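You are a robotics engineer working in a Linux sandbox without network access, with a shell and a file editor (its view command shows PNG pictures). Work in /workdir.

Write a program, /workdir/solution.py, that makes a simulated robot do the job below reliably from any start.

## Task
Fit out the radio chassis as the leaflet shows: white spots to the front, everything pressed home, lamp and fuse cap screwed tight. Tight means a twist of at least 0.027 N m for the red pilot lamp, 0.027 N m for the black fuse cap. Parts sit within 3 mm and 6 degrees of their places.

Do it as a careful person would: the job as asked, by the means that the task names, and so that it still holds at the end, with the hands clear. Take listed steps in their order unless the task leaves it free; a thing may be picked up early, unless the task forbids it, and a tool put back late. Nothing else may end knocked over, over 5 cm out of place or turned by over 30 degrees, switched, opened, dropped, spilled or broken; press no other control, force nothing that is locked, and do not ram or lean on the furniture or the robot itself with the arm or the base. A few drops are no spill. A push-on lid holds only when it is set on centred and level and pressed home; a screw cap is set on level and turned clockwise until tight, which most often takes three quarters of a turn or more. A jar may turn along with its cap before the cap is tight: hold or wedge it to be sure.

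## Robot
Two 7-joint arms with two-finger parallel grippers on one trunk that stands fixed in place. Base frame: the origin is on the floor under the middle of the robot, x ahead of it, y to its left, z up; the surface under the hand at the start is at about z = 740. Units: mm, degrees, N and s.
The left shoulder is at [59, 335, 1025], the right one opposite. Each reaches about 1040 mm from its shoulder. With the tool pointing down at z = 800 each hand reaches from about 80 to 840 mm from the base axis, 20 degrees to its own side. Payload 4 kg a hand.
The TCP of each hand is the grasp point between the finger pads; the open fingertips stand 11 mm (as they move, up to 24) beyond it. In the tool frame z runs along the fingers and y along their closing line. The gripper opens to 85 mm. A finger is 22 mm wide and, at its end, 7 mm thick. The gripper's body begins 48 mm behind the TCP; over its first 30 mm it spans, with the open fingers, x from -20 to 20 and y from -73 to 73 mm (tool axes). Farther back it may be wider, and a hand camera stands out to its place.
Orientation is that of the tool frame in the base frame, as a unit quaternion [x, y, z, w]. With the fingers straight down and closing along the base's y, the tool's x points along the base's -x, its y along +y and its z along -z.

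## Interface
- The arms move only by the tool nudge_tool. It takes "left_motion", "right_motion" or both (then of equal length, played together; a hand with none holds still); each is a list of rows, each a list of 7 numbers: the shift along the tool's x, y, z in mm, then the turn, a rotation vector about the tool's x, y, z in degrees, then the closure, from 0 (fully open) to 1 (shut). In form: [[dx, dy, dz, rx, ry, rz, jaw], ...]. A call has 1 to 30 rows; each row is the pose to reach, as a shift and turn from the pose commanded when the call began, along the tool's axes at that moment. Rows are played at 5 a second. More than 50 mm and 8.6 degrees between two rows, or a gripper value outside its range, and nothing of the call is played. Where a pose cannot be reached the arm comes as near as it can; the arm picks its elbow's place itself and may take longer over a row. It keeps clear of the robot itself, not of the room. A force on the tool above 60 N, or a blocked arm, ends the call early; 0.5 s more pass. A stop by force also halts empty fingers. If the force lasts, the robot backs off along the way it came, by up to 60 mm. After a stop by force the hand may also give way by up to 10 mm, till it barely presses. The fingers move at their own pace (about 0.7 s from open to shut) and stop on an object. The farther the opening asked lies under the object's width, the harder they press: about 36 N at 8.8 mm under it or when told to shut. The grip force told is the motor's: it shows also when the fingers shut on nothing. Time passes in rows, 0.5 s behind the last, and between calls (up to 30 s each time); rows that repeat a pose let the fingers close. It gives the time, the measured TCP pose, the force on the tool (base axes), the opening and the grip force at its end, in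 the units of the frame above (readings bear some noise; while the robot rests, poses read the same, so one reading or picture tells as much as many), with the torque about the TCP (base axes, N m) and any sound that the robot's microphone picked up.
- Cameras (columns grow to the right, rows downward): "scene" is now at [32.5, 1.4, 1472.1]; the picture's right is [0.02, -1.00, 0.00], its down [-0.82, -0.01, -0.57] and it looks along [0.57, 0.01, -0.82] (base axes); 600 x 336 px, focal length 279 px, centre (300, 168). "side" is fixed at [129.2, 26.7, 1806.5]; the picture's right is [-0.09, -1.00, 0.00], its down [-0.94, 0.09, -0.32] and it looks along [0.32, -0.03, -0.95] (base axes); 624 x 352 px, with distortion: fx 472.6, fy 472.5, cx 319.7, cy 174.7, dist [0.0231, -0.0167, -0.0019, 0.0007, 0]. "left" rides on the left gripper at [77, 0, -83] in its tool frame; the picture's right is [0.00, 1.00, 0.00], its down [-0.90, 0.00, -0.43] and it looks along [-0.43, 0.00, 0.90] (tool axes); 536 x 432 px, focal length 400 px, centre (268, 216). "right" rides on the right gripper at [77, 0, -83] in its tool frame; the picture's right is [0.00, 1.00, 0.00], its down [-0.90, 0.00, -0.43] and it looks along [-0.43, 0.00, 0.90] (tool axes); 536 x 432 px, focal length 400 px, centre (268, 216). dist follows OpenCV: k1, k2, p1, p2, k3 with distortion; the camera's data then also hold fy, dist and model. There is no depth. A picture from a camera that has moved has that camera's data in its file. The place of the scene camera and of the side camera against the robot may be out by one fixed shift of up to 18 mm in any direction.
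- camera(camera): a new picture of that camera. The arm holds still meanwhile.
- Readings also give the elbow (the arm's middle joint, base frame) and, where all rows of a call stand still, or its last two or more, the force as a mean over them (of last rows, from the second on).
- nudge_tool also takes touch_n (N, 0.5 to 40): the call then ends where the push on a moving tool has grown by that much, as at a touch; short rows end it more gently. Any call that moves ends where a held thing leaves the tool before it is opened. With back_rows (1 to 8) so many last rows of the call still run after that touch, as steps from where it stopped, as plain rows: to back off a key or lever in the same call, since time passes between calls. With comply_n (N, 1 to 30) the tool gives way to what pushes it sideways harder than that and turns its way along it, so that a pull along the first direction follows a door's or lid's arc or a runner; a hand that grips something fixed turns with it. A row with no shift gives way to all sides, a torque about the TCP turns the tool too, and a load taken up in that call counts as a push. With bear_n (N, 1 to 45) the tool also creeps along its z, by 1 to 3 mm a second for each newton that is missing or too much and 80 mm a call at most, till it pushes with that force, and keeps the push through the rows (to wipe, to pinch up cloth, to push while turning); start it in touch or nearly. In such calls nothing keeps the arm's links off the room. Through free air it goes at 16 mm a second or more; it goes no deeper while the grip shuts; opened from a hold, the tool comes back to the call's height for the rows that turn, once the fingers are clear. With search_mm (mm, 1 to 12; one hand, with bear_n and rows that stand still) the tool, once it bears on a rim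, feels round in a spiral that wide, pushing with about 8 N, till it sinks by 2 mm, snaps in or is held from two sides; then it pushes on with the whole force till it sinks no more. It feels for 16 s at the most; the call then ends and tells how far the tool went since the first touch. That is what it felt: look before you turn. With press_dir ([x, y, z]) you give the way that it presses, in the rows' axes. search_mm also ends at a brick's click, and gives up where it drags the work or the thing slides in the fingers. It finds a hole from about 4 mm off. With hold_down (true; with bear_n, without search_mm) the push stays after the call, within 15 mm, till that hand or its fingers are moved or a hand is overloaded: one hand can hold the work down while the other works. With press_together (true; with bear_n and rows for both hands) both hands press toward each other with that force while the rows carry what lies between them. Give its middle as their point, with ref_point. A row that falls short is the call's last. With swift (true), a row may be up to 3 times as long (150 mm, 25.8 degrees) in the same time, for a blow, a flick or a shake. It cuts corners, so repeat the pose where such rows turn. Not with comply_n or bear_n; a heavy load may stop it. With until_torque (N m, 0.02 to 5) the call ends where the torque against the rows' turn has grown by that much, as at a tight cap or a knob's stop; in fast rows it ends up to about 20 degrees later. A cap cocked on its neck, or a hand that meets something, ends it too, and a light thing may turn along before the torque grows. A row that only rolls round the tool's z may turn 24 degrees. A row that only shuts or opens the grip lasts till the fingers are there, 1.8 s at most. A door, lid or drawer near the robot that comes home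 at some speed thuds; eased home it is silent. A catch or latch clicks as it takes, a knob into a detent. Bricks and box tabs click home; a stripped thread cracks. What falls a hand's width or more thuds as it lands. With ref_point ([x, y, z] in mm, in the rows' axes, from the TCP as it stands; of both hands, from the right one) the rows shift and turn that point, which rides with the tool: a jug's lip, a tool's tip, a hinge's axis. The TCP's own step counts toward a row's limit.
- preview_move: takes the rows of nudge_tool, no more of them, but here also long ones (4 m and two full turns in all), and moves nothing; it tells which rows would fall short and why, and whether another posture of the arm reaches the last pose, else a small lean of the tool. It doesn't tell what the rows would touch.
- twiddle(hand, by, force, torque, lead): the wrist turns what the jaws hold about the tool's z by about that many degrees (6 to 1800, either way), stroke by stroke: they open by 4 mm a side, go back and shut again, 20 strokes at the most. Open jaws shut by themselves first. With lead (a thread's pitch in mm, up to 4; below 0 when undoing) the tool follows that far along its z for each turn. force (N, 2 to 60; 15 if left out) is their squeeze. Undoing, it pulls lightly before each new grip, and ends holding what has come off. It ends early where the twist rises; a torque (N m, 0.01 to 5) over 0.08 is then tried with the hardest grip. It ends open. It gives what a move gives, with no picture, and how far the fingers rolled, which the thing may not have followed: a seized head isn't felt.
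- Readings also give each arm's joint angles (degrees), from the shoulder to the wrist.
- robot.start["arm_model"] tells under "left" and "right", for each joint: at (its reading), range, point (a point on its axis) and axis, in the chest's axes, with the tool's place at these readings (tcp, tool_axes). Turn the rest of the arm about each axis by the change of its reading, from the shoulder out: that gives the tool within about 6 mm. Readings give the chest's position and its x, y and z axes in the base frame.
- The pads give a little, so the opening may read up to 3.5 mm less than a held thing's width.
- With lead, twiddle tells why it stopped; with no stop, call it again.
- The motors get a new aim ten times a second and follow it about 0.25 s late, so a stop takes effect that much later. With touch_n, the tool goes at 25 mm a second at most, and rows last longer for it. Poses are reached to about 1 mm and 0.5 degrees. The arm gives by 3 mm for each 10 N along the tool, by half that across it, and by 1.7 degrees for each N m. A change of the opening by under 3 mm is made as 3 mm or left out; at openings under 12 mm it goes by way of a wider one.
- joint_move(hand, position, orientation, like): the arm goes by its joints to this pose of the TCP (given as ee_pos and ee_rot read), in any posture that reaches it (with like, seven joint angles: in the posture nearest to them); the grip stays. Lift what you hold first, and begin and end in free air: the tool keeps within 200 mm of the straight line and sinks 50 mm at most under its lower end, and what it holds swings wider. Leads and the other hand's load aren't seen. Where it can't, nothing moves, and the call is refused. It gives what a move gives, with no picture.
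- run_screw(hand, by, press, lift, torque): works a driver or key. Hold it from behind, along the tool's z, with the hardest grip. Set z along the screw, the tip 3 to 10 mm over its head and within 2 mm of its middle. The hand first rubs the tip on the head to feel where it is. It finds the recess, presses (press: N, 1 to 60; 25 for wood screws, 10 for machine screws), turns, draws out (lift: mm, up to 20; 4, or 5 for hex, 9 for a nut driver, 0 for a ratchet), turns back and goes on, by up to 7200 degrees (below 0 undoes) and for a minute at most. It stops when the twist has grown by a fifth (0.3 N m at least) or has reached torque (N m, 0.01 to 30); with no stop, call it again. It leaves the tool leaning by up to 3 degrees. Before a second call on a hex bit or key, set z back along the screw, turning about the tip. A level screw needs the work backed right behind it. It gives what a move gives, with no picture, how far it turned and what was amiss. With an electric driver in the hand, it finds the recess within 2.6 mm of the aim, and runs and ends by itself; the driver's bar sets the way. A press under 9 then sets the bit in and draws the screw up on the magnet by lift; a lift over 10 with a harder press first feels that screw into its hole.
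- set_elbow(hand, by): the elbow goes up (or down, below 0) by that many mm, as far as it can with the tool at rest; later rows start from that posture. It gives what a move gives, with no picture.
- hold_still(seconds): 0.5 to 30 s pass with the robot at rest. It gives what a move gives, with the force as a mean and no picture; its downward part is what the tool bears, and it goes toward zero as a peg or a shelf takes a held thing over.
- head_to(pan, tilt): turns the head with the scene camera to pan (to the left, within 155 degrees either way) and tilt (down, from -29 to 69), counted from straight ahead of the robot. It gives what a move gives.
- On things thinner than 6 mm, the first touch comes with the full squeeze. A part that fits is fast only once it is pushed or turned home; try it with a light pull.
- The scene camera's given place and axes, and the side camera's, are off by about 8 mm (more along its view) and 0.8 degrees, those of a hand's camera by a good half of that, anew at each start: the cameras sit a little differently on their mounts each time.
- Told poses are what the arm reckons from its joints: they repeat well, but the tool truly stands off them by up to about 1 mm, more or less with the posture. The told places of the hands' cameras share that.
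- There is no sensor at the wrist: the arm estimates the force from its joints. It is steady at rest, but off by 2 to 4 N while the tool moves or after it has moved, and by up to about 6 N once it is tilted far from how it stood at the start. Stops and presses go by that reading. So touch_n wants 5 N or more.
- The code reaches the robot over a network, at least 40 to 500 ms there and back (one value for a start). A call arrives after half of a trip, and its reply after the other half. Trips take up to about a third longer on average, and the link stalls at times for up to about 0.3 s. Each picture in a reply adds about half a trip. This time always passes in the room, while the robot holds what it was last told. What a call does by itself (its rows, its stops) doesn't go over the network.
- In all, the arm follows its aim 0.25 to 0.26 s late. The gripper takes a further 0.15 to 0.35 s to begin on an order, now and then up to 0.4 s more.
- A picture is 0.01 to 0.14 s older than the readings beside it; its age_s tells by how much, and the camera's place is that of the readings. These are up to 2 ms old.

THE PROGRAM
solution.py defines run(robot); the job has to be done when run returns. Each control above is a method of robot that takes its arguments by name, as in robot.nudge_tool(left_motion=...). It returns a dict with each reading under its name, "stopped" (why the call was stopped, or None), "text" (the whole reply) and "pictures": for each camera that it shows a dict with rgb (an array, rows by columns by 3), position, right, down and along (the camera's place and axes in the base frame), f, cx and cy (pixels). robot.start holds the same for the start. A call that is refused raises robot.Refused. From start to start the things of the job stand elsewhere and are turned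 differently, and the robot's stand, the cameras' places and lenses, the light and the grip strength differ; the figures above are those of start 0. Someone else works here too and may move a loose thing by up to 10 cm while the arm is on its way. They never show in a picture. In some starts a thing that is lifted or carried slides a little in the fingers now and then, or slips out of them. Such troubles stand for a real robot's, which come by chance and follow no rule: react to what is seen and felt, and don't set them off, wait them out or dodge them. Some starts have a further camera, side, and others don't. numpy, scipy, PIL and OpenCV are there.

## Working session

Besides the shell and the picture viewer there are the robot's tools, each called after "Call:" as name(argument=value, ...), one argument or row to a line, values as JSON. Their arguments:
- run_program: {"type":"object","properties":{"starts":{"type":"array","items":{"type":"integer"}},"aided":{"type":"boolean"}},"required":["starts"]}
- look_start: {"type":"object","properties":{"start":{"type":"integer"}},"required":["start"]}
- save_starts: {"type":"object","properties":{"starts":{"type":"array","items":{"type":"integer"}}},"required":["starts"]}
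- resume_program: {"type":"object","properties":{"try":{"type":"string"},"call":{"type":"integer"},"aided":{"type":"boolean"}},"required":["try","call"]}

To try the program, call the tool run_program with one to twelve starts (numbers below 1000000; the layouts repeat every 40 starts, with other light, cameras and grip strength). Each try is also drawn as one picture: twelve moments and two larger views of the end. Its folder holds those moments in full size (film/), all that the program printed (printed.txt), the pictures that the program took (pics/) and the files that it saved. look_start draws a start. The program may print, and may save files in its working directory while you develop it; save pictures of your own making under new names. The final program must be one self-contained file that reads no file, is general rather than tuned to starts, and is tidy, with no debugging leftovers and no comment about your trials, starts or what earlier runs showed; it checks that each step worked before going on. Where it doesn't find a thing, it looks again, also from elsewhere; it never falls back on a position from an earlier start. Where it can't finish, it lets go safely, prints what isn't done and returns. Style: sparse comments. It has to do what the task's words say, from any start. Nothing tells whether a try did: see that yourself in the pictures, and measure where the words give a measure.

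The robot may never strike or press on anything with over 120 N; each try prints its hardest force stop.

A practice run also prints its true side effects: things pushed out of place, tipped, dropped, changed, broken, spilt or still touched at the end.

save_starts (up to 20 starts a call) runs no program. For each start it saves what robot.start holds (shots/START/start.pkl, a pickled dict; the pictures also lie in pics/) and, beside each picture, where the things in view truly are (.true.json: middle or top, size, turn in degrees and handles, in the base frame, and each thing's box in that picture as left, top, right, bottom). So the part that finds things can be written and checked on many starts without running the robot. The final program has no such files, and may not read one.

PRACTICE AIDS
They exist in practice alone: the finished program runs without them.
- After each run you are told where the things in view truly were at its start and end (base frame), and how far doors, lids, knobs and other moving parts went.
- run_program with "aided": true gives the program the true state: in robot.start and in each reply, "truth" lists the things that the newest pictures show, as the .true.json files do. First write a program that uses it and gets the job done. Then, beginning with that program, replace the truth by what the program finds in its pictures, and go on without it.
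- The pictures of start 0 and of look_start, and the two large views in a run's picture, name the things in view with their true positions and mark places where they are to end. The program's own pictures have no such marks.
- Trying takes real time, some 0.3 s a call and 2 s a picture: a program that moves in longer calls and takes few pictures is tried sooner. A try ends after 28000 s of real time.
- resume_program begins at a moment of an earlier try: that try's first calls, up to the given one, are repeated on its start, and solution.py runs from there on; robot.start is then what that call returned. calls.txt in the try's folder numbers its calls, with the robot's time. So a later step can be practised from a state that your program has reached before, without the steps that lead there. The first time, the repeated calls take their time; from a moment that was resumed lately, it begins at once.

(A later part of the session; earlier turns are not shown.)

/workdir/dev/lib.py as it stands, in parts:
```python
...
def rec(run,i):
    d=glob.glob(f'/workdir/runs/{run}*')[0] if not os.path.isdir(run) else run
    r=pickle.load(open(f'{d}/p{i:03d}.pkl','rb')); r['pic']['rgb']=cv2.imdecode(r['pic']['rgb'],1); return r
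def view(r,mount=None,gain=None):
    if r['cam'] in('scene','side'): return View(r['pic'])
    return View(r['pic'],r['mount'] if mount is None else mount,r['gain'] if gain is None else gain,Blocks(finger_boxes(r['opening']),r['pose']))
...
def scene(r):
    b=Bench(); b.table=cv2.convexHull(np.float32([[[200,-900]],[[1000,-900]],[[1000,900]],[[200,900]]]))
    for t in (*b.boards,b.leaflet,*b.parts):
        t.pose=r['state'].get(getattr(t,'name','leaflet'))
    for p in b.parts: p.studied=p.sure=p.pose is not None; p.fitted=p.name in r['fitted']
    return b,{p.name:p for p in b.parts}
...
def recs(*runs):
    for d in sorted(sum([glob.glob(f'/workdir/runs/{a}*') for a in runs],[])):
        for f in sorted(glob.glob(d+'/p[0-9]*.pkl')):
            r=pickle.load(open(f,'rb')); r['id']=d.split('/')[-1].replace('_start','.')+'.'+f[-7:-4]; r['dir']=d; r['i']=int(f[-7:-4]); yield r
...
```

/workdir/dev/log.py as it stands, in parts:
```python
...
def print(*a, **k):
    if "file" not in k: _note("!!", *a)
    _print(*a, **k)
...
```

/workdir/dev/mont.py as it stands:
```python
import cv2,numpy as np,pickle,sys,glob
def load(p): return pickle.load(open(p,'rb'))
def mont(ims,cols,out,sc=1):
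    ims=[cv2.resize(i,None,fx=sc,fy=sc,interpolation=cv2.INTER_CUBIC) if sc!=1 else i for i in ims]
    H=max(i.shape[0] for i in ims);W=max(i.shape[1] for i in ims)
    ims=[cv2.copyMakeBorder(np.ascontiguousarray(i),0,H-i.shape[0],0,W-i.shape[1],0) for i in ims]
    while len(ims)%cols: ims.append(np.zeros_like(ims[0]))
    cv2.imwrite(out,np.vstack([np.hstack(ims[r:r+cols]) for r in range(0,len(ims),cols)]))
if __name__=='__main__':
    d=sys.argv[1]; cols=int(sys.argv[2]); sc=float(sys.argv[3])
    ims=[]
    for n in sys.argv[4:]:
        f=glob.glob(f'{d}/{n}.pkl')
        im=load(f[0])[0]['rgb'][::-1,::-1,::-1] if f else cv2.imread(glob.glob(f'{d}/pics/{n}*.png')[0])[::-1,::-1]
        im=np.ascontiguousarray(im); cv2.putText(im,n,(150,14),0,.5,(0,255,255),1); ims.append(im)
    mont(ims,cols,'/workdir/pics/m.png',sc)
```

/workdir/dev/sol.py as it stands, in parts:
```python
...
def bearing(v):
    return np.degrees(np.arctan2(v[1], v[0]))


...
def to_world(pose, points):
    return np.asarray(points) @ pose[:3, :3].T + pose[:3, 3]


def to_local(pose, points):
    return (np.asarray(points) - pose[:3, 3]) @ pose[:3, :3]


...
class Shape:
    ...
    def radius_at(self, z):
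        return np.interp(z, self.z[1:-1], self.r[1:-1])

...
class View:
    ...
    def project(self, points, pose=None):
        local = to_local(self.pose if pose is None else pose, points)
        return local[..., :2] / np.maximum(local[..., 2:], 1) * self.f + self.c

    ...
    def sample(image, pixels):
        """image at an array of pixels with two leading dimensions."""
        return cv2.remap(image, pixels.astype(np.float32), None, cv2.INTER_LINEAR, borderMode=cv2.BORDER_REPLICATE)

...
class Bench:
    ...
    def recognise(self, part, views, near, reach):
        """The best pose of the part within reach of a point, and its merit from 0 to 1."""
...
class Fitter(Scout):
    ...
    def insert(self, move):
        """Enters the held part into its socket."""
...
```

```bash
cd /workdir && cat src/g_scout.py; cat dev/log.py; cat dev/screws.py; cat dev/lg.sh
```

```text
# ---------------------------------------------------------------- getting about and looking

class Scout:
    """Moves the hands through free air and keeps the bench up to date from their cameras."""

    def __init__(self, robot):
        self.robot, self.bench = robot, Bench()
        self.left, self.right = self.arms = Arm(robot, "left"), Arm(robot, "right")
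        self.active = None

    def travel(self, arm, goal, opening=None):
        if arm.posture(goal) is None:
            raise Trouble("a pose is out of reach")
        if opening is not None and not arm.load:
            arm.jaw = float(1 - opening / 85)
        if not arm.is_at(arm.aim):
            arm.aim = arm.pose

        def room(pose):
            least = self.bench.hand_room(pose, max(arm.opening, 85 * (1 - arm.jaw)), [arm.load])
            if arm.load:
                body = arm.load.shape.hull
                least = min(least, self.bench.room(to_world(pose @ inverse(arm.grasp), body), but=[arm.load]))
            return least

        wanted = min(room(arm.aim) - 1, room(goal) - 1, 22)
        for extra in (0, 25, 50, 80, 120, 170):
            poses = arm.route(goal, max(arm.aim[2, 3], goal[2, 3]) + extra)
            if all(room(pose) >= wanted for pose in poses):
                break
        stopped = arm.play(poses)
        if not arm.is_at(goal):
            stopped = arm.swing(goal)
        if not arm.is_at(goal):
            raise Trouble(f"the {arm.side} arm fell short: {stopped}")

    def park(self, arm):
        poses = [tool_pose((380, 620 * arm.sign, 1010), (0, 0, tilt_and_spin(arm.aim)[2] + turn))
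                 for turn in (0, 60, -60, 120, -120)]
        goal = min((pose for pose in poses if arm.posture(pose) is not None), key=arm.effort)
        self.travel(arm, goal)
        if arm.is_twisted():
            arm.swing(goal)

    def use(self, arm):
        if arm is not self.active:
            self.park(self.right if arm is self.left else self.left)
            self.active = arm

    def viewpoint(self, arm, point, azimuth, seen_at):
        """A tool pose that has the point at seen_at in its frame and the camera toward the azimuth."""
        axis = unit(np.cross(UP, arm.shoulder - point))
        for tilt, back in itertools.product((0, 8, 16, 24, 32, 42, -12, -24), (0, 40)):
            pose = tool_pose(point, (*axis[:2] * tilt, azimuth)) @ shift(*np.negative(seen_at) - back * UP)
            if arm.slack(pose) > 10 and arm.posture(pose) is not None and self.bench.hand_room(pose, 85) > 20:
                return pose
        return None

    def picture(self, arm):
        picture = self.robot.camera(camera=arm.side)["pictures"][arm.side]
        view = View(picture, arm.mount_error, arm.gain, Blocks(finger_boxes(arm.opening), arm.pose))
        if arm.mount_error.any():
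            self.bench.add_table(view)
        return view

    def look_round(self, arm, point, seen_at, count):
        """Views from all sides, taken in one sweep of the wrist."""
        self.use(arm)
        sweeps = []
        for first in np.arange(0, 360 / count, 15):
            poses = [self.viewpoint(arm, point, first + i * 360 / count, seen_at) for i in range(count)]
            sweep = sorted(((arm.posture(pose)[6], pose) for pose in poses if pose is not None), key=lambda s: s[0])
            sweeps += [sweep, sweep[::-1]] if sweep else []
        views = []
        for _, pose in min(sweeps, key=lambda s: abs(s[0][0] - arm.joints[6]) - 360 * len(s), default=[]):
            self.travel(arm, pose, 85)
            views.append(self.picture(arm))
        return views

    def look_from(self, arm, point, azimuth, seen_at, but=()):
        """A view of the point from as near to the azimuth as the arm reaches and nothing hides it."""
        self.use(arm)
        for turn in sorted(range(-165, 181, 15), key=abs):
            pose = self.viewpoint(arm, point, azimuth + turn, seen_at)
            if pose is not None and not any(solid.hides(point[None], to_world(pose, CAMERA))[0]
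                                            for solid in self.bench.solids(but)):
                self.travel(arm, pose, 85)
                return self.picture(arm)
        raise Trouble("there is no place to look from")

    def overview(self):
        """Places the boards roughly from the head camera."""
        bench = self.bench
        for pan, tilt in ((0, 55), (0, 42), (25, 50), (-25, 50), (0, 68)):
            self.robot.head_to(pan=pan, tilt=tilt)
            scene = View(self.robot.camera(camera="scene")["pictures"]["scene"])
            pose, fit = match_board(bench.chassis, [scene], (560, 0), 350, range(0, 360, 5), 6)
            sides = [match_board(bench.tray, [scene], pose[:3, 3] + [0, y, 0], 230, range(0, 180, 6), 6)
                     for y in (330, -330)]
            if fit > 0.42 and min(fit for _, fit in sides) > 0.3:
                bench.chassis.pose, bench.rack.pose, bench.tray.pose = pose, sides[0][0], sides[1][0]
                scene.correct(np.zeros(6), colour_gain(bench.chassis, [scene]))
                bench.leaflet.pose = find_leaflet([scene], bench.chassis)
                return
        raise Trouble("the chassis, the rack and the tray are not in sight")

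    def calibrate(self, arm):
        """Finds, on the chassis, how the hand camera sits on its mount and how it renders colours."""
        chassis = self.bench.chassis
        for height in (150, 175, 130):
            before = chassis.pose
            views = self.look_round(arm, before[:3, 3], (0, 0, height), 4)
            views += self.look_round(arm, before[:3, 3], (-90, 0, height + 70), 2)
            yaws = bearing(before[:3, 0]) + np.arange(-12, 13, 2)
            chassis.pose, _ = match_board(chassis, views, before[:3, 3], 130, yaws, 3)
            mount_error, chassis.pose, miss = calibrate_camera(chassis, views)
            if miss < 0.8:
                for view in views:
                    view.correct(mount_error, arm.gain)
                arm.mount_error, arm.gain = mount_error, colour_gain(chassis, views)
                return
        raise Trouble(f"the chassis is not clear in the {arm.side} hand's camera")

    def sweep(self, arm, board, count):
        """Looks over the rack or the tray, places it exactly and returns the views."""
        bench, views = self.bench, []
        for height in (290, 250, 320):
            views += self.look_round(arm, board.pose[:3, 3], (0, 0, height), count)
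            yaws = bearing(board.pose[:3, 0]) + np.add.outer(np.arange(0, 360, 90), np.arange(-10, 11, 2)).ravel()
            pose, _ = match_board(board, views, board.pose[:3, 3], 80, yaws, 3, [bench.chassis])
            board.pose, support, _ = refine_board(board, pose, views, [bench.chassis])
            if support > 0.4:
                return views
        raise Trouble(f"the {board.name} is not clear in the {arm.side} hand's camera")

    def survey(self):
        bench = self.bench
        for arm in self.arms:
            self.park(arm)
        self.overview()
        rough = bench.chassis.pose
        plugs = [part for part in bench.parts if part.kind == "plug"]
        others = [part for part in bench.parts if part.kind != "plug"]
        for arm, board, count, parts, reach in ((self.left, bench.rack, 6, plugs, 400),
                                                (self.right, bench.tray, 3, others, 260)):
            self.calibrate(arm)
            views = self.sweep(arm, board, count)
            bench.identify(parts, views, board.pose[:3, 3], reach)
        bench.leaflet.pose = shift(*np.clip((bench.chassis.pose - rough)[:2, 3], -30, 30)) @ bench.leaflet.pose
        for part in bench.parts:
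            if not part.sure:
                with suppress(Trouble):
                    self.search(part)

    def nearest_arm(self, point):
        return min(self.arms, key=lambda arm: np.linalg.norm(arm.shoulder - point) - 120 * (arm is self.active))

    def search(self, part):
        """Looks for a part round where it was last, and then over the whole bench."""
        bench = self.bench
        store = bench.rack if part.kind == "plug" else bench.tray
        places = [] if part.pose is None else [(part.centre, 190, 170)]
        places += [(store.pose[:3, 3], 290, 340), (bench.chassis.pose[:3, 3], 230, 300)]
        places += [(place, 230, 220) for place in circle(*store.pose[:3, 3], 200, 4)[0]]
        for place, height, reach in places:
            place = np.r_[place[:2], bench.ground(place)]
            views = self.look_round(self.nearest_arm(place), place, (0, 0, height), 3 if reach < 300 else 5)
            bench.review(views)
            bench.identify([other for other in bench.parts if not (other.sure or other.fitted)], views, place, reach)
            if part.sure:
                return
        part.pose = None
        raise Trouble("it is nowhere to be seen")

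    def confirm(self, part, *views):
        """Takes the part's exact pose from close views; returns whether they show its white spot."""
        pose, merit = self.bench.recognise(part, views, part.centre, 130)
        if merit < 0.35:
            part.sure = False
            raise Trouble("it is not where it was")
        part.is_seen_at(pose)
        if part.period != 360 or lean(pose) > 11:
            return False
        turn = find_spot(part, part.pose, views[-1], self.bench.solids([part]))
        part.pose = part.pose @ rz(turn or 0)
        return turn is not None

    def study(self, part):
        """Looks closely at a lying part, to tell its ends apart, or for the white spot of a standing one."""
        arm = self.nearest_arm(part.centre)
        if lean(part.pose) > 11:
            axis = part.pose[:3, 2]
            sides = bearing(axis * np.copysign(1, -axis[2])) + max(80 - 130 * abs(axis[2]), 35) * np.array([1, -1])
            sides = sorted(sides, key=lambda side: abs(wrap(side - bearing(arm.aim[:3, 0]))))
            self.confirm(part, *(self.look_from(arm, part.centre, side, (0, 0, 140), [part]) for side in sides))
        front, sides = bearing(-self.bench.rack.pose[:3, 1]), itertools.islice(part.sides, 6)
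        while part.period == 360 and lean(part.pose) < 11:
            side = next(sides, None)
            if side is None:
                raise Trouble("its white spot is not to be seen")
            if self.confirm(part, self.look_from(arm, to_world(part.pose, 25 * UP), front + side, (-40, 0, 135), [part])):
                break
        part.studied = True

    @staticmethod
    def check_load(arm, view):
        """Corrects the grasp where the view clearly shows that the part has slid or turned in the fingers."""
        part = arm.load
        plumb = arm.pose @ ry(bearing(-arm.pose[2, 2::-2]))
        still = refine_part(part.shape, part.pose, [view], [], (0.5, 0.3, 0.8, 0.3, 0.5, 0.5), plumb, (4, 3, 2, 1.5))
        fits = [refine_part(part.shape, shift(z=-drop) @ part.pose, [view], [], (1, 0.3, 4, 0.3, 3, 1), plumb,
                            (10, 7, 5, 3, 2, 1.5)) for drop in (0, 4, 8, 13, 19, 26)]

        def slide(pose):
            return np.linalg.norm((pose - part.pose)[:3, 3])

        seen, support = max(still, *fits, key=lambda fit: fit[1] - slide(fit[0]) / 200)
        if slide(seen) > 2.5 and support > max(still[1] + 0.12, 0.38):
            part.pose = seen
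        turn = find_spot(part, seen, view, [], 25) if part.period == 360 and part.studied else None
        if turn is not None and abs(turn) > 4:
            part.pose = part.pose @ rz(turn)
        arm.grasp = inverse(part.pose) @ arm.pose

    def check_board(self, arm, board, view):
        """Follows a board in a view, or in more if it is not where it was; returns how it has moved."""
        before, solids = board.pose, self.bench.solids([self.bench.leaflet])
        board.pose, support, count = refine_board(board, before, [view], solids, (1.5, 1.5, 0.3))
        if support < 0.35 and count > 40 and board is self.bench.chassis:
            views = self.look_round(arm, before[:3, 3], (70, 0, 260), 3)
            pose, _ = match_board(board, views, before[:3, 3], 120, bearing(before[:3, 0]) + np.arange(-40, 41, 2), 3)
            board.pose, _, _ = refine_board(board, pose, views)
        for part in self.bench.parts:
            if part.fitted:
                part.pose = self.bench.seat(part, part.home)
        return board.pose @ inverse(before)

    def inspect(self):
        """Whether every part is seen in its place; those that are not count as undone again."""
        bench = self.bench
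        centre = bench.chassis.pose[:3, 3]
        views = self.look_round(self.nearest_arm(centre), centre, (0, 0, 210), 3)
        for part in bench.parts:
            if bench.is_gone(part, views):
                part.fitted = part.sure = False
        return all(part.fitted for part in bench.parts)


# ---- dev hook: logging
import pickle as _pk, time as _tm
_LOG = {"pics": 0, "t0": _tm.time(), "n": 0, "arms": {}}
np.set_printoptions(suppress=True, linewidth=250)
def _note(*text):
    with open("log.txt", "a") as f: print(*text, file=f)
class _Spy:
    def __init__(self, robot):
        self._r = robot; self.start = robot.start; self.Refused = robot.Refused
    def __getattr__(self, tool):
        def go(**kw):
            _LOG["n"] += 1
            try:
                r = getattr(self._r, tool)(**kw)
            except self._r.Refused as e:
                _note(f"#{_LOG['n']} REFUSED {tool} {e}"); raise
            if tool == "camera":
                cam = kw["camera"]; arm = _LOG["arms"].get(cam); b = _LOG.get("bench")
                pic = dict(r["pictures"][cam]); pic["rgb"] = cv2.imencode(".png", np.asarray(pic["rgb"]))[1]
                rec = dict(pic=pic, cam=cam, truth=r.get("truth"), call=_LOG["n"], state={getattr(t, "name", "leaflet"): t.pose for t in b.solids()} if b else {},
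                           fitted=[p.name for p in b.parts if p.fitted] if b else [])
                if arm: rec.update(pose=arm.pose, opening=arm.opening, mount=arm.mount_error, gain=arm.gain, load=arm.load and arm.load.name, grasp=arm.grasp)
                _pk.dump(rec, open(f"p{_LOG['pics']:03d}.pkl", "wb"))
                _note(f"#{_LOG['n']} PIC{_LOG['pics']} {cam}"); _LOG["pics"] += 1
                if r.get("truth"): _LOG["truth"] = r["truth"]
                return r
            side = kw.get("hand") or ("left" if "left_motion" in kw else "right")
            if side + "_ee_pos" not in r:
                _note(f"#{_LOG['n']} {tool} {r.get('text')}"); return r
            opts = {k: v for k, v in kw.items() if not k.endswith("_motion") and k not in ("like", "position", "orientation", "hand", "press_dir", "ref_point")}
            pose = shift(*r[side + "_ee_pos"]); pose[:3, :3] = Rotation.from_quat(r[side + "_ee_rot"]).as_matrix()
            f = lambda v, d=0: ",".join(f"{x:.{d}f}" for x in v)
            _LOG["clock"] = r["clock"]
            _note(f"#{_LOG['n']} t={r['clock']:.0f} {side[0]} {tool[:5]}{len(kw.get(side + '_motion', []))} {opts or ''} p={f(pose[:3,3],1)} a={f(tilt_and_spin(pose))} w={r[side+'_grip_width']:.1f} F={f(r[side+'_force'])} q={f(r[side+'_joint angles'])} {r.get('heard') or ''} {str(r['stopped'] or '').replace('the force on the tool changed by as much as w', 'TOUCH|').split('|')[0][:150]} {[v for k, v in r.items() if 'since the first' in k or k == 'fingers rolled'] or ''}")
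            return r
        return go
_ainit, _binit = Arm.__init__, Bench.__init__
def _a(self, robot, side):
    _ainit(self, robot, side); _LOG["arms"][side] = self
def _b(self):
    _binit(self); _LOG["bench"] = self
Arm.__init__, Bench.__init__ = _a, _b
_NM = {'black fuse cap':'fuse cap','red pilot lamp':'pilot lamp','tuning knob':'tuning knob','small radio knob':'volume knob','black crystal holder':'crystal','orange capacitor':'capacitor','green plug-in coil':'green coil','yellow plug-in coil':'yellow coil','blue plug-in coil':'blue coil','screening can':'can over the green coil','red radio valve':'red valve','gold radio valve':'gold valve','grey radio valve':'grey valve','clear radio valve':'clear valve'}
def _err(part, pose):
    if pose is None or "truth" not in _LOG: return ""
    P = {p.name: p for p in _LOG["bench"].parts}; c = to_world(pose, UP * part.shape.height / 2)
    tt = [x for x in _LOG["truth"] if x["name"] in _NM and P[_NM[x["name"]]].shape is part.shape]
    if not tt: return "T?"
    x = min(tt, key=lambda x: np.linalg.norm(c - x["centre"]))
    return f"err={(c - x['centre']).round(1)} tilt={lean(pose):.0f}/{x['tilt']} yaw={bearing(pose[:3, 0]):.0f}/{x.get('yaw')}"
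def _hook(cls, name, after):
    if not hasattr(cls, name): return
    inner = getattr(cls, name)
    def outer(*a, **k):
        t = _tm.process_time(); r = inner(*a, **k)
        text = after(r, *a, **k)
        if text: _note("   ", name, text, f"({_tm.process_time() - t:.1f}s)")
        return r
    setattr(cls, name, outer)
_hook(Bench, "recognise", lambda r, b, part, views, *a, **k: f"{part.name} n={len(views)} merit={r[1]:.2f} " + (f"at={r[0][:3,3].round()} lean={lean(r[0]):.0f} " if r[0] is not None else "") + _err(part, r[0]))
def _move(m):
    if not m: return "NONE"
    a, b = m.part.pose @ m.grasp, m.target @ m.grasp
    return f"{m.part.name} {m.purpose.upper()} {m.arm.side} cost={m.cost:.0f} w={m.width:.0f}/{m.opening:.0f} tips={to_world(m.grasp, UP * tip_length(m.width)).round()} from {a[:3,3].round()}{tilt_and_spin(a).round()} to {b[:3,3].round()}{tilt_and_spin(b).round()}"
_hook(Planner, "plan", lambda r, *a: _move(r))
_hook(Planner, "make_room", lambda r, *a: _move(r))
_hook(Bench, "is_gone", lambda r, b, part, v: r and part.name)
def _bench(r, s):
    b = s.bench; _pk.dump(dict(poses=[t.pose for t in (*b.boards, b.leaflet, *b.parts)], table=b.table), open("bench.pkl", "wb"))
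_hook(Scout, "survey", _bench)
_cl = Scout.check_load
def _check_load(s, arm, view):
    before = arm.load.pose; r = _cl(arm, view); p = arm.load
    d = (p.pose - before)[:3, 3] @ arm.pose[:3, :3]; t = Rotation.from_matrix((p.pose @ inverse(before))[:3, :3]).as_rotvec(degrees=True) @ arm.pose[:3, :3]
    _note("    load", p.name, "foot moved", d.round(1), "turned", t.round(1), _err(p, p.pose)); return r
Scout.check_load = _check_load
_rb, _fs = refine_board, find_spot
def refine_board(board, pose, *a):
    r = _rb(board, pose, *a); d = inverse(pose) @ r[0]
    _note("    board", board.name, d[:2, 3].round(1), round(bearing(d[:, 0]), 2), f"support={r[1]:.2f} n={r[2]}"); return r
def find_spot(part, *a):
    r = _fs(part, *a); _note("    spot", part.name, r if r is None else round(r, 1)); return r
_print = print
def print(*a, **k):
    if "file" not in k: _note("!!", *a)
    _print(*a, **k)
_cal = calibrate_camera
def calibrate_camera(*a):
    r = _cal(*a); _note("    calibrate", r[0].round(2), r[1][:2, 3].round(1), round(bearing(r[1][:3, 0]), 2), round(r[2], 2)); return r
_run = run
def run(robot):
    try:
        _run(_Spy(robot))
    finally:
        print("real", round(_tm.time() - _LOG["t0"]), "cpu", round(_tm.process_time()), "pics", _LOG["pics"])


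# ---- dev hook: only the first step
def _work(self):
    b = self.bench
    for arm in self.arms: self.park(arm)
    self.overview(); self.calibrate(self.right)
    b.identify([p for p in b.parts if p.kind != "plug"], self.sweep(self.right, b.tray, 3), b.tray.pose[:3, 3], 260)
    self.fit(b.steps[0][1])
Fitter.work = _work
#!/bin/bash
# lg.sh RUN from to : log lines between calls
f=$(ls -d /workdir/runs/$1* | head -1)/log.txt
awk -v a=$2 -v b=$3 '/^#/{n=substr($1,2)+0} n>=a && n<=b' $f | sed -E "s/ q=[-0-9,]+ / /; s/'//g; s/stopped in row ([0-9]+) \((left|right) hand\):/r\1/; s/  +/ /g; s/ \([0-9.]+s\)//; s/nudge/n/; s/-0,/0,/g; s/\. / /g; s/\.\]/]/g" | cut -c1-200
```

```bash
cd /workdir && cat dev/show.py && cat dev/lib.py | head -80 && grep -n "PIC\|spot cap\|!!" runs/015_start156*/log.txt | sed -n 36,75p | cut -c1-80 | tr '\n' ';'
```

```text
"""show.py RUN:PIC:part ... : believed pose (blue), recognised pose (green)"""
from lib import *
I=[]
for a in sys.argv[1:]:
    run,i,name=a.split(':'); r=rec(run,int(i)); v=view(r); b,P=scene(r); p=[p for p in b.parts if p.name.startswith(name)][0]
    pose,m=b.recognise(p,[v],p.centre,130); pts=[(edge_pts(p.shape,p.pose,v),(255,80,0))]
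    if pose is not None: pts.append((edge_pts(p.shape,pose,v),(0,255,0)))
    I.append(crop(v,p.centre,max(45,p.shape.height*.9),400,f'{run[-3:]}.{i} {m:.2f}',pts))
mont(I,min(3,len(I)),'/workdir/pics/m.png',1)
import sys,pickle,glob,time,json,os
sys.path.insert(0,'/workdir/dev')
from sol import *
from mont import mont
np.set_printoptions(suppress=True,linewidth=220,precision=2)
def rec(run,i):
    d=glob.glob(f'/workdir/runs/{run}*')[0] if not os.path.isdir(run) else run
    r=pickle.load(open(f'{d}/p{i:03d}.pkl','rb')); r['pic']['rgb']=cv2.imdecode(r['pic']['rgb'],1); return r
def view(r,mount=None,gain=None):
    if r['cam'] in('scene','side'): return View(r['pic'])
    return View(r['pic'],r['mount'] if mount is None else mount,r['gain'] if gain is None else gain,Blocks(finger_boxes(r['opening']),r['pose']))
def img(v,label='',pts=(),sc=1,raw=True):
    im=np.clip((v.raw if raw else v.rgb)[...,::-1],0,255).astype(np.uint8)
    im=cv2.resize(im,None,fx=sc,fy=sc,interpolation=cv2.INTER_CUBIC)
    for P,c in pts:
        for u in (v.project(P)+.5)*sc-.5:
            x,y=np.round(u).astype(int)
            if 0<=x<im.shape[1] and 0<=y<im.shape[0]: im[y,x]=c
    im=np.ascontiguousarray(im[::-1,::-1]) if v.fingers else im
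    cv2.putText(im,str(label),(150,14),0,.5,(0,255,255),1); return im
if __name__=='__main__':
    mont([img(view(rec(sys.argv[1],int(i))),i) for i in sys.argv[4:]],int(sys.argv[2]),'/workdir/pics/m.png',float(sys.argv[3]))
NM={'black fuse cap':'fuse cap','red pilot lamp':'pilot lamp','tuning knob':'tuning knob','small radio knob':'volume knob','black crystal holder':'crystal','orange capacitor':'capacitor','green plug-in coil':'green coil','yellow plug-in coil':'yellow coil','blue plug-in coil':'blue coil','screening can':'can over the green coil','red radio valve':'red valve','gold radio valve':'gold valve','grey radio valve':'grey valve'}
def survey(run):
    o=pickle.load(open('/workdir/dev/boards.pkl','rb'))[run]; b=Bench(); V={}
    for x,p in zip(b.boards,o['boards']): x.pose=p
    for side,ids in (('left',range(1,17)),('right',range(17,26))):
        vs=[view(rec(run,i),o[side]) for i in ids]; g=colour_gain(b.chassis,vs[:6])
        for i,v in zip(ids,vs): v.correct(o[side],g); V[i]=v
    sv=view(rec(run,0)); sv.correct(np.zeros(6),colour_gain(b.chassis,[sv])); b.leaflet.pose=find_leaflet([sv],b.chassis)
    return b,V,rec(run,0)['truth']
RUNS=sorted(glob.glob('runs/01[12]_*'))
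def crop(v,p,half=45,out=240,label='',pts=()):
    p=np.array(p,float); u=v.project(p); k=out/2/(half*v.f/np.linalg.norm(p-v.eye))
    M=np.array([[-k,0,out/2+k*u[0]],[0,-k,out/2+k*u[1]]])
    im=np.clip(cv2.warpAffine(v.rgb[...,::-1]*1.25,M,(out,out),flags=cv2.INTER_CUBIC),0,255).astype(np.uint8)
    for P,c in pts:
        for q in v.project(P)@M[:,:2].T+M[:,2]:
            x,y=np.round(q).astype(int)
            if 0<=x<out and 0<=y<out: im[y,x]=c
    cv2.putText(im,str(label),(2,12),0,.4,(0,255,255),1); return im
def best_views(V,p,n,sol=()):
    p=np.array([p],float); c=[i for i,v in V.items() if v.sees(p+[[15,0,0],[-15,0,0],[0,15,0],[0,-15,0]]).all() and v.sees(p+[0,0,12],sol).all()]
    return sorted(c,key=lambda i:np.linalg.norm(V[i].eye-p))[:n]
def scene(r):
    b=Bench(); b.table=cv2.convexHull(np.float32([[[200,-900]],[[1000,-900]],[[1000,900]],[[200,900]]]))
    for t in (*b.boards,b.leaflet,*b.parts):
        t.pose=r['state'].get(getattr(t,'name','leaflet'))
    for p in b.parts: p.studied=p.sure=p.pose is not None; p.fitted=p.name in r['fitted']
    return b,{p.name:p for p in b.parts}
_P={p.name:p for p in Bench().parts}
def truth_of(r,p,pose):
    c=to_world(pose,UP*p.shape.height/2)
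    tt=[x for x in r['truth'] or [] if x['name'] in NM and _P[NM[x['name']]].colour==p.colour and _P[NM[x['name']]].shape.height==p.shape.height]
    return min(tt,key=lambda x:np.linalg.norm(c-x['centre'])) if tt else None
def recs(*runs):
    for d in sorted(sum([glob.glob(f'/workdir/runs/{a}*') for a in runs],[])):
        for f in sorted(glob.glob(d+'/p[0-9]*.pkl')):
            r=pickle.load(open(f,'rb')); r['id']=d.split('/')[-1].replace('_start','.')+'.'+f[-7:-4]; r['dir']=d; r['i']=int(f[-7:-4]); yield r
def dec(r):
    if r['pic']['rgb'].ndim<3: r['pic']['rgb']=cv2.imdecode(r['pic']['rgb'],1)
    return view(r)
def edge_pts(shape,pose,v):
    return to_world(pose,shape.edges(to_local(pose,v.eye))[0])
def first_loads(*runs):
    last=None
    for r in recs(*runs):
        if r.get('load') and r['load']!=last: yield r
        last=r.get('load')
209:#165 PIC35 left;218:#172 PIC36 left;220:    spot capacitor None;222:#174 PIC37 left;224:    spot capacitor None;226:#176 PIC38 left;228:    spot capacitor None;231:#179 PIC39 left;233:    spot capacitor None;236:#182 PIC40 left;238:    spot capacitor None;240:#184 PIC41 left;242:    spot capacitor None;243:!! capacitor: its white spot is not to be seen;247:#188 PIC42 left;249:    spot capacitor None;251:#190 PIC43 left;253:    spot capacitor None;255:#192 PIC44 left;257:    spot capacitor None;260:#195 PIC45 left;262:    spot capacitor None;265:#198 PIC46 left;267:    spot capacitor None;269:#200 PIC47 left;271:    spot capacitor None;272:!! capacitor: its white spot is not to be seen;276:#204 PIC48 left;278:    spot capacitor None;280:#206 PIC49 left;282:    spot capacitor None;284:#208 PIC50 left;286:    spot capacitor None;289:#211 PIC51 left;291:    spot capacitor None;294:#214 PIC52 left;296:    spot capacitor None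;298:#216 PIC53 left;300:    spot capacitor None;301:!! capacitor: its white spot is not to be seen;
```

```bash
cd /workdir && python3 dev/show.py 015_start156:36:cap 015_start156:37:cap 015_start156:38:cap 015_start156:39:cap 015_start156:40:cap 015_start156:41:cap 015_start133:32:cap 015_start133:33:cap 015_start133:34:cap 015_start133:35:cap 015_start133:36:cap 015_start133:37:cap
```

```text
(no output)
```

View /workdir/pics/m.png

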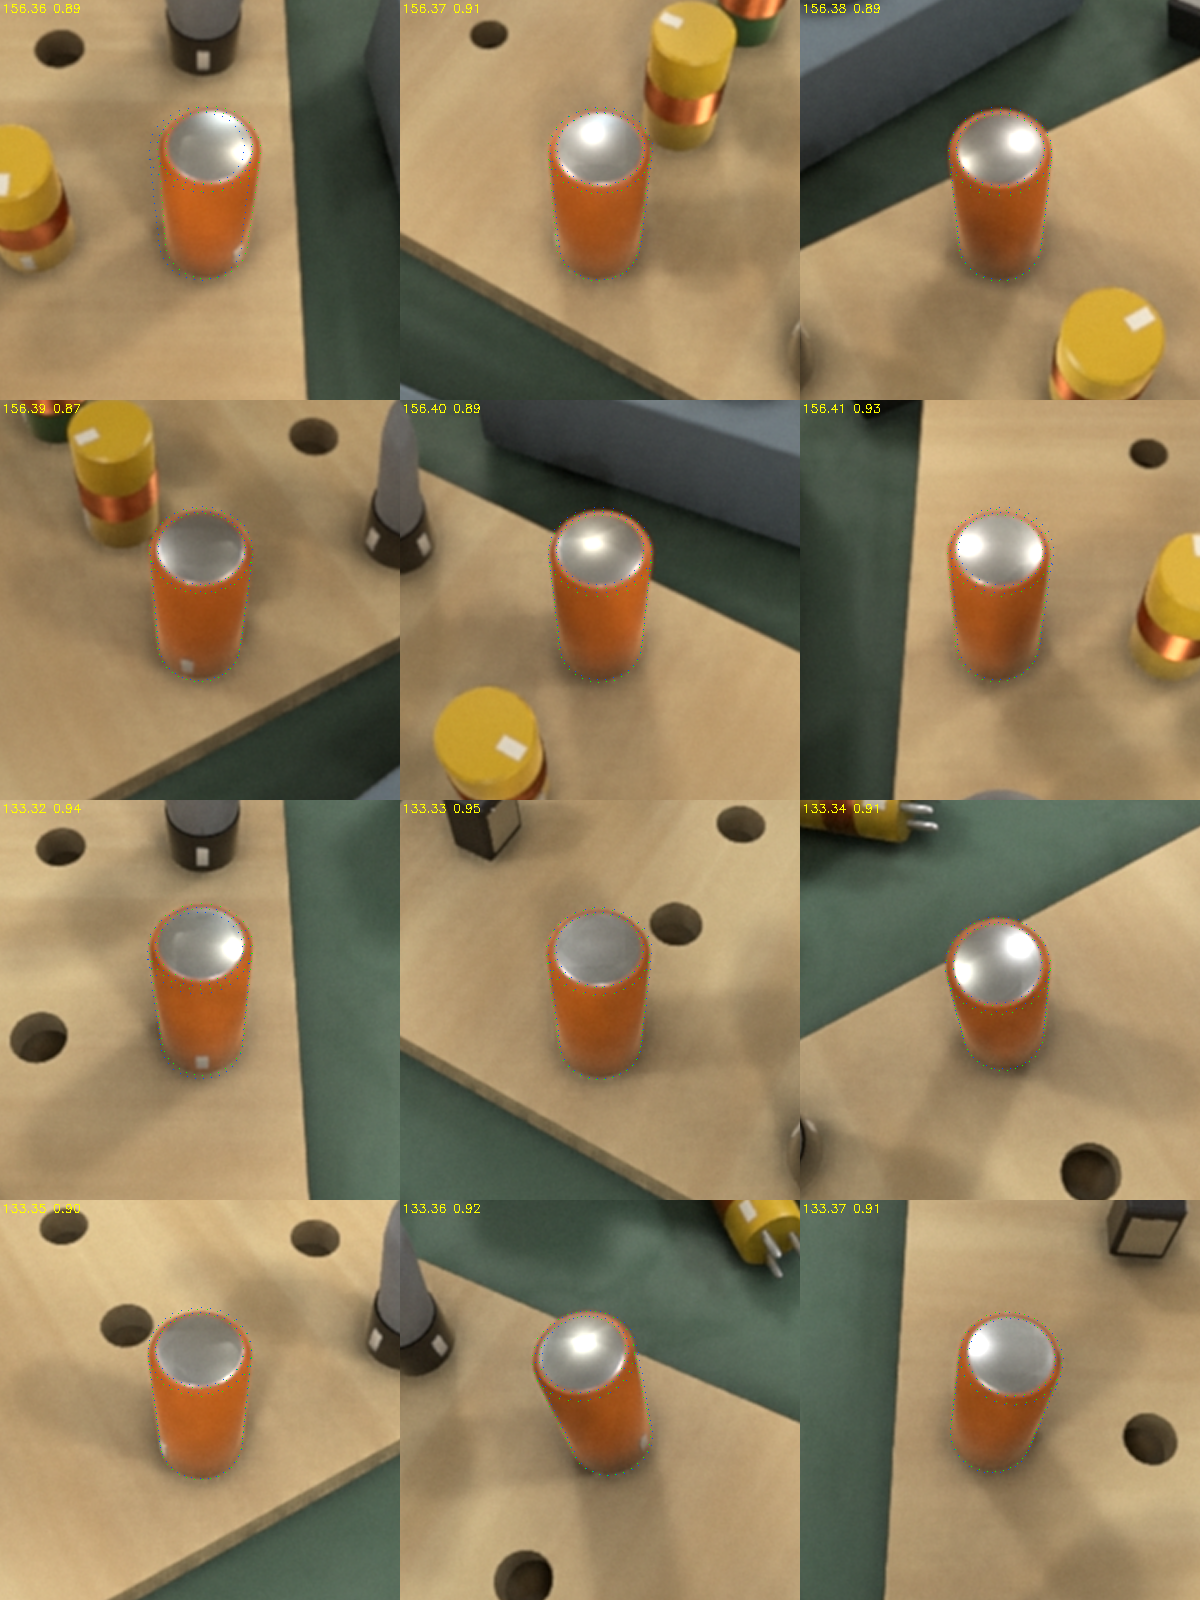

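```bash
cd /workdir && cat > dev/unwrap.py <<'E'
from lib import *
I=[]
for a in sys.argv[1:]:
    run,i,name=a.split(':'); r=rec(run,int(i)); v=view(r); b,P=scene(r); p=[p for p in b.parts if p.name.startswith(name)][0]
    pose=p.pose if r.get('load') else b.recognise(p,[v],p.centre,130)[0]
    e=to_local(pose,v.eye); a0=bearing(e)
    A,Z=np.meshgrid(np.radians(a0+np.arange(-75,75,.5)),np.arange(40,10,-.125)); R=p.shape.radius_at(22.5)+.85
    pts=to_world(pose,np.stack([R*np.cos(A),R*np.sin(A),Z],-1))
    im=np.clip(v.sample(v.rgb,v.project(pts))[...,::-1]*1.25,0,255).astype(np.uint8).copy()
    w=2*np.log(v.smooth.min(-1)+20)-np.log(v.smooth.max(-1)+20); W=v.sample(w,v.project(pts))
    for z in (15,20,25,30): im[int((40-z)*8),::6]=(255,255,0)
    cv2.putText(im,a[-12:],(2,12),0,.4,(0,255,255),1); I.append(im)
    j=W[120:190,50:250].mean(0).argmax()+50
    print(a,'foot',pose[2,3].round(1),'col',W[80:220:8,j].round(1)); print('   row',W[int((40-20.5)*8),j-50:j+51:8].round(1))
mont(I,min(4,len(I)),'/workdir/pics/m.png',1)
E
grep -n -B2 "spot cap.* [-0-9]" runs/015_start1{53,24,29,33}*/log.txt | grep "PIC\|spot" | cut -c1-80 | sed 's/runs.015_start//; s/.log.txt//' | tr '\n' ';'; python3 dev/unwrap.py 015_start156:39:cap 015_start133:32:cap 015_start133:52:cap 015_start133:54:cap; cat dev/mk_spot.py dev/t_spot.py
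```

```text
153-222-#176 PIC36 left;153:224:    spot capacitor 102.3;153-227-#178 PIC37 left;153:229:    spot capacitor 0.7;153-235-#184 PIC38 left;153:236:    spot capacitor -0.5;124-228-#180 PIC37 left;124:230:    spot capacitor 102.2;124-233-#182 PIC38 left;124:235:    spot capacitor -0.5;124-242-#189 PIC39 left;124:243:    spot capacitor -0.9;129-228-#178 PIC38 left;129:230:    spot capacitor 86.5;129-233-#180 PIC39 left;129:235:    spot capacitor -0.0;129-242-#187 PIC40 left;129:243:    spot capacitor 0.8;133-307-#223 PIC52 right;133:309:    spot capacitor -97.9;133-312-#225 PIC53 right;133:314:    spot capacitor -0.0;133-321-#232 PIC54 right;133:322:    spot capacitor -1.3;015_start156:39:cap foot 745.9 col [4.2 4.4 4.4 4.4 4.4 4.4 4.3 4.2 4.1 3.9 3.8 3.7 3.7 3.8 3.9 3.9 4.  4. ]
   row [3.7 3.6 3.6 3.6 3.6 3.8 3.8 3.8 3.7 3.5 3.3 3.3 3.3]
015_start133:32:cap foot 745.6 col [4.3 4.4 4.5 4.6 4.6 4.6 4.5 4.5 4.3 4.1 3.9 3.7 3.7 3.7 3.8 3.9 4.  4. ]
   row [3.6 3.5 3.4 3.5 3.7 4.  4.  4.  3.8 3.5 3.5 3.5 3.6]
015_start133:52:cap foot 745.9 col [4.1 4.4 4.5 4.6 4.6 4.6 4.5 4.5 4.3 4.2 4.  3.8 3.7 3.7 3.7 3.8 3.9 3.9]
   row [3.5 3.4 3.4 3.5 3.8 4.  4.1 4.1 3.8 3.5 3.4 3.4 3.5]
015_start133:54:cap foot 811.6 col [3.8 4.5 4.7 4.8 4.8 4.8 4.8 4.7 4.7 4.6 4.3 3.9 3.7 3.8 3.8 3.6 3.4 3.4]
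   row [3.7 3.7 3.6 3.5 3.5 3.8 4.5 4.4 4.4 4.2 3.4 3.4 3.5]
from lib import *
out=[]
for r in recs(*sys.argv[1:]):
    if r['cam']=='scene' or not r['truth'] or len(r['state'])<12: continue
    b,P=scene(r); v=None
    for p in b.parts:
        if p.period!=360 or p.pose is None or p.fitted: continue
        x=truth_of(r,p,p.pose)
        if not x or x['tilt']>4 or 'yaw' not in x or lean(p.pose)>3 or np.linalg.norm(to_world(p.pose,UP*p.shape.height/2)-x['centre'])>3: continue
        if np.linalg.norm(to_world(r['pose'],CAMERA)-p.centre)>230: continue
        v=v or dec(r)
        if not v.sees(to_world(p.pose,[[0,0,10],[20,0,20],[-20,0,20],[0,20,20],[0,-20,20]]),[b.chassis]).sum()>3: continue
        held=r['load']==p.name
        pose=refine_part(p.shape,p.pose,[v],[],(.6,.5,.3,.3,.4,1),r["pose"],(4,3,2,1.5))[0] if held else refine_part(p.shape,p.pose,[v],b.solids([p]),(2,2,.3,.6,.6,4))[0]
        pose=pose@rz(x['yaw']-bearing(pose[:3,0]))
        out.append((r['dir'],r['i'],r['id'],p.name,held,pose))
pickle.dump(out,open('/workdir/dev/spots.pkl','wb')); print(len(out))
from lib import *
D=pickle.load(open('/workdir/dev/spots.pkl','rb')); rows=[]; ims=[]
for d,i,id_,name,held,pose in D:
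    r=rec(d,i); v=view(r); b,P=scene(r); p=P[name]
    e=to_local(pose,v.eye)-22*UP; az=wrap(bearing(e)+90); el=np.degrees(np.arctan2(e[2],np.hypot(*e[:2])))
    t=find_spot(p,pose,v,[] if held else b.solids([p]))
    rows.append((name.split()[-1],held,az,el,t,id_))
    if (t is None and abs(az)<55) or (t is not None and abs(t)>3): ims.append(crop(v,to_world(pose,UP*35),30,200,f'{id_[4:]} {az:.0f} {t and round(t)}',[(to_world(pose@rz(t or 0),[(x,-15,z) for x in(-2.5,2.5) for z in np.arange(17.5,27.5,1.5)]),(0,0,255))]))
for k in('capacitor','coil','valve'):
  for h in(0,1):
    print(k,h,' '.join(f"{a:.0f}/{e:.0f}:{'-' if t is None else round(t,1)}" for n,hh,a,e,t,_ in sorted(rows,key=lambda r:r[2]) if n==k and hh==h and (t is not None or abs(a)<75)))
if ims: mont(ims[:40],8,'/workdir/pics/m.png',1)
```

View /workdir/pics/m.png

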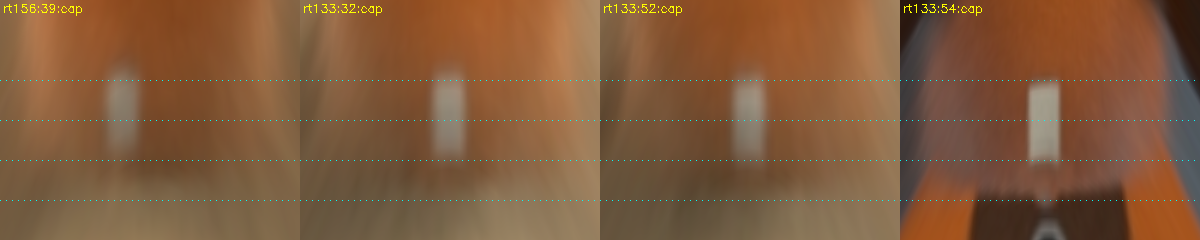

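```bash
cd /workdir && python3 - <<'E'
import sys; sys.path.insert(0,'/workdir/dev')
from lib import *
a=[]
for run in ('015_start133','015_start153'):
    seen={}
    for r in recs(run):
        if r.get('load') and ('coil' in r['load'] and 'can' not in r['load'] or 'valve' in r['load']): seen[r['load']]=r['i']
    a+=[f"'{run}:{i}:{n}'" for n,i in seen.items()]
open('/tmp/a','w').write(' '.join(a[:8]))
E
eval python3 dev/unwrap.py $(cat /tmp/a) >/dev/null
```

```text
(no output)
```

View /workdir/pics/m.png

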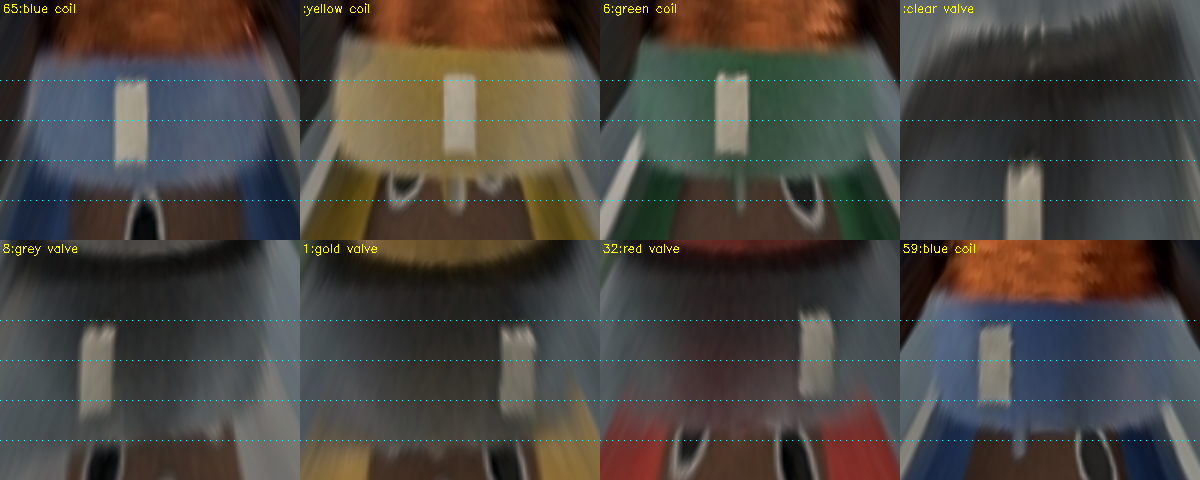

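```bash
cd /workdir && cat /tmp/a | tr ' ' '\n' | grep clear; grep -n "clear valve" runs/015_start133*/log.txt | cut -c1-170 | tail -12; n=$(grep -n "plan clear valve FIT" runs/015_start133*/log.txt | tail -1 | cut -d: -f1); sed -n "$n,+26p" runs/015_start133*/log.txt | sed -E "s/ q=[-0-9,]+ / /; s/'//g" | cut -c1-170
```

```text
'015_start133:115:clear
693:    spot clear valve None
697:    recognise clear valve n=1 merit=0.65 at=[644. 266. 746.] lean=0 T? (0.2s)
698:    spot clear valve None
702:    recognise clear valve n=1 merit=0.65 at=[644. 265. 746.] lean=0 T? (0.2s)
703:    spot clear valve None
706:    recognise clear valve n=1 merit=0.65 at=[643. 266. 746.] lean=0 T? (0.2s)
707:    spot clear valve 76.3
708:    plan clear valve FIT left cost=30 w=40/52 tips=[ 0. -1. 63.] from [642. 266. 831.][ 0. -7.  1.] to [637. -99. 866.][ -7.  -1. -79.] (0.1s)
711:    recognise clear valve n=1 merit=0.67 at=[644. 266. 746.] lean=1 T? (0.2s)
712:    spot clear valve -1.1
719:    spot clear valve -3.1
720:    load clear valve foot moved [0. 0. 0.] turned [0. 0. 0.] T?
    plan clear valve FIT left cost=30 w=40/52 tips=[ 0. -1. 63.] from [642. 266. 831.][ 0. -7.  1.] to [637. -99. 866.][ -7.  -1. -79.] (0.1s)
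#525 t=1241 l nudge4  p=642.3,266.3,881.5 a=0,-7,1 w=52.2 F=-1,0,0   
#526 PIC114 left
    recognise clear valve n=1 merit=0.67 at=[644. 266. 746.] lean=1 T? (0.2s)
    spot clear valve -1.1
#527 t=1243 l nudge1  p=643.2,265.7,881.6 a=-0,-7,0 w=52.2 F=0,-0,-1   
#528 t=1246 l nudge2 {touch_n: 9} p=643.1,265.5,831.1 a=-0,-7,0 w=52.2 F=-0,-0,-0   
#529 t=1247 l nudge1  p=643.2,265.7,831.6 a=-0,-7,0 w=38.5 F=-0,-1,0   
#530 t=1249 l nudge3  p=642.9,266.1,866.5 a=-0,-7,0 w=38.5 F=0,-1,-2   
#531 t=1252 l nudge12  p=637.7,-99.4,897.1 a=-8,-2,-79 w=38.5 F=0,0,-0   
#532 PIC115 left
    spot clear valve -3.1
    load clear valve foot moved [0. 0. 0.] turned [0. 0. 0.] T?
    board chassis [-1.1  0.8] -0.02 support=0.86 n=145
#533 t=1254 l nudge1  p=636.4,-98.5,896.6 a=-8,-1,-79 w=38.5 F=0,1,-0   
#534 t=1255 l nudge1 {touch_n: 9} p=636.3,-98.6,882.8 a=-8,-2,-79 w=38.5 F=0,0,-1   
#535 t=1258 l nudge16 {touch_n: 13} p=636.2,-98.3,880.1 a=-8,-1,-79 w=38.5 F=-0,1,0  stopped in row 10 (left hand): TOUCH 
#536 t=1266 l nudge2 {bear_n: 15, search_mm: 3} p=636.7,-93.8,873.6 a=-8,-1,-79 w=38.5 F=0,-2,1  stopped in row 2 (left hand): it sank and bears again, or is held from tw
#537 t=1270 l nudge16  p=636.5,-98.9,866.0 a=-7,-1,-79 w=38.5 F=-0,1,28 snap  
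#538 t=1271 l nudge1  p=636.5,-99.0,866.0 a=-8,-1,-79 w=38.5 F=-0,1,1   
#539 t=1273 l nudge1  p=636.5,-98.9,866.0 a=-8,-1,-79 w=52.2 F=-0,1,1   
#540 t=1274 l nudge3  p=636.5,-98.7,915.5 a=-8,-1,-79 w=52.2 F=0,1,-0   
#541 t=1278 l nudge16  p=652.3,77.6,905.3 a=-0,-0,166 w=85.1 F=0,0,-1   
#542 PIC116 left
    recognise grey valve n=1 merit=0.80 at=[691.  66. 746.] lean=0 T? (0.1s)
    spot grey valve -109.8
    plan grey valve FIT left cost=18 w=38/50 tips=[-0. -0. 60.] from [690.  67. 829.][  -0.   -0. -165.] to [576. -95. 864.][ -0.   0. -64.] (0.4s)
```

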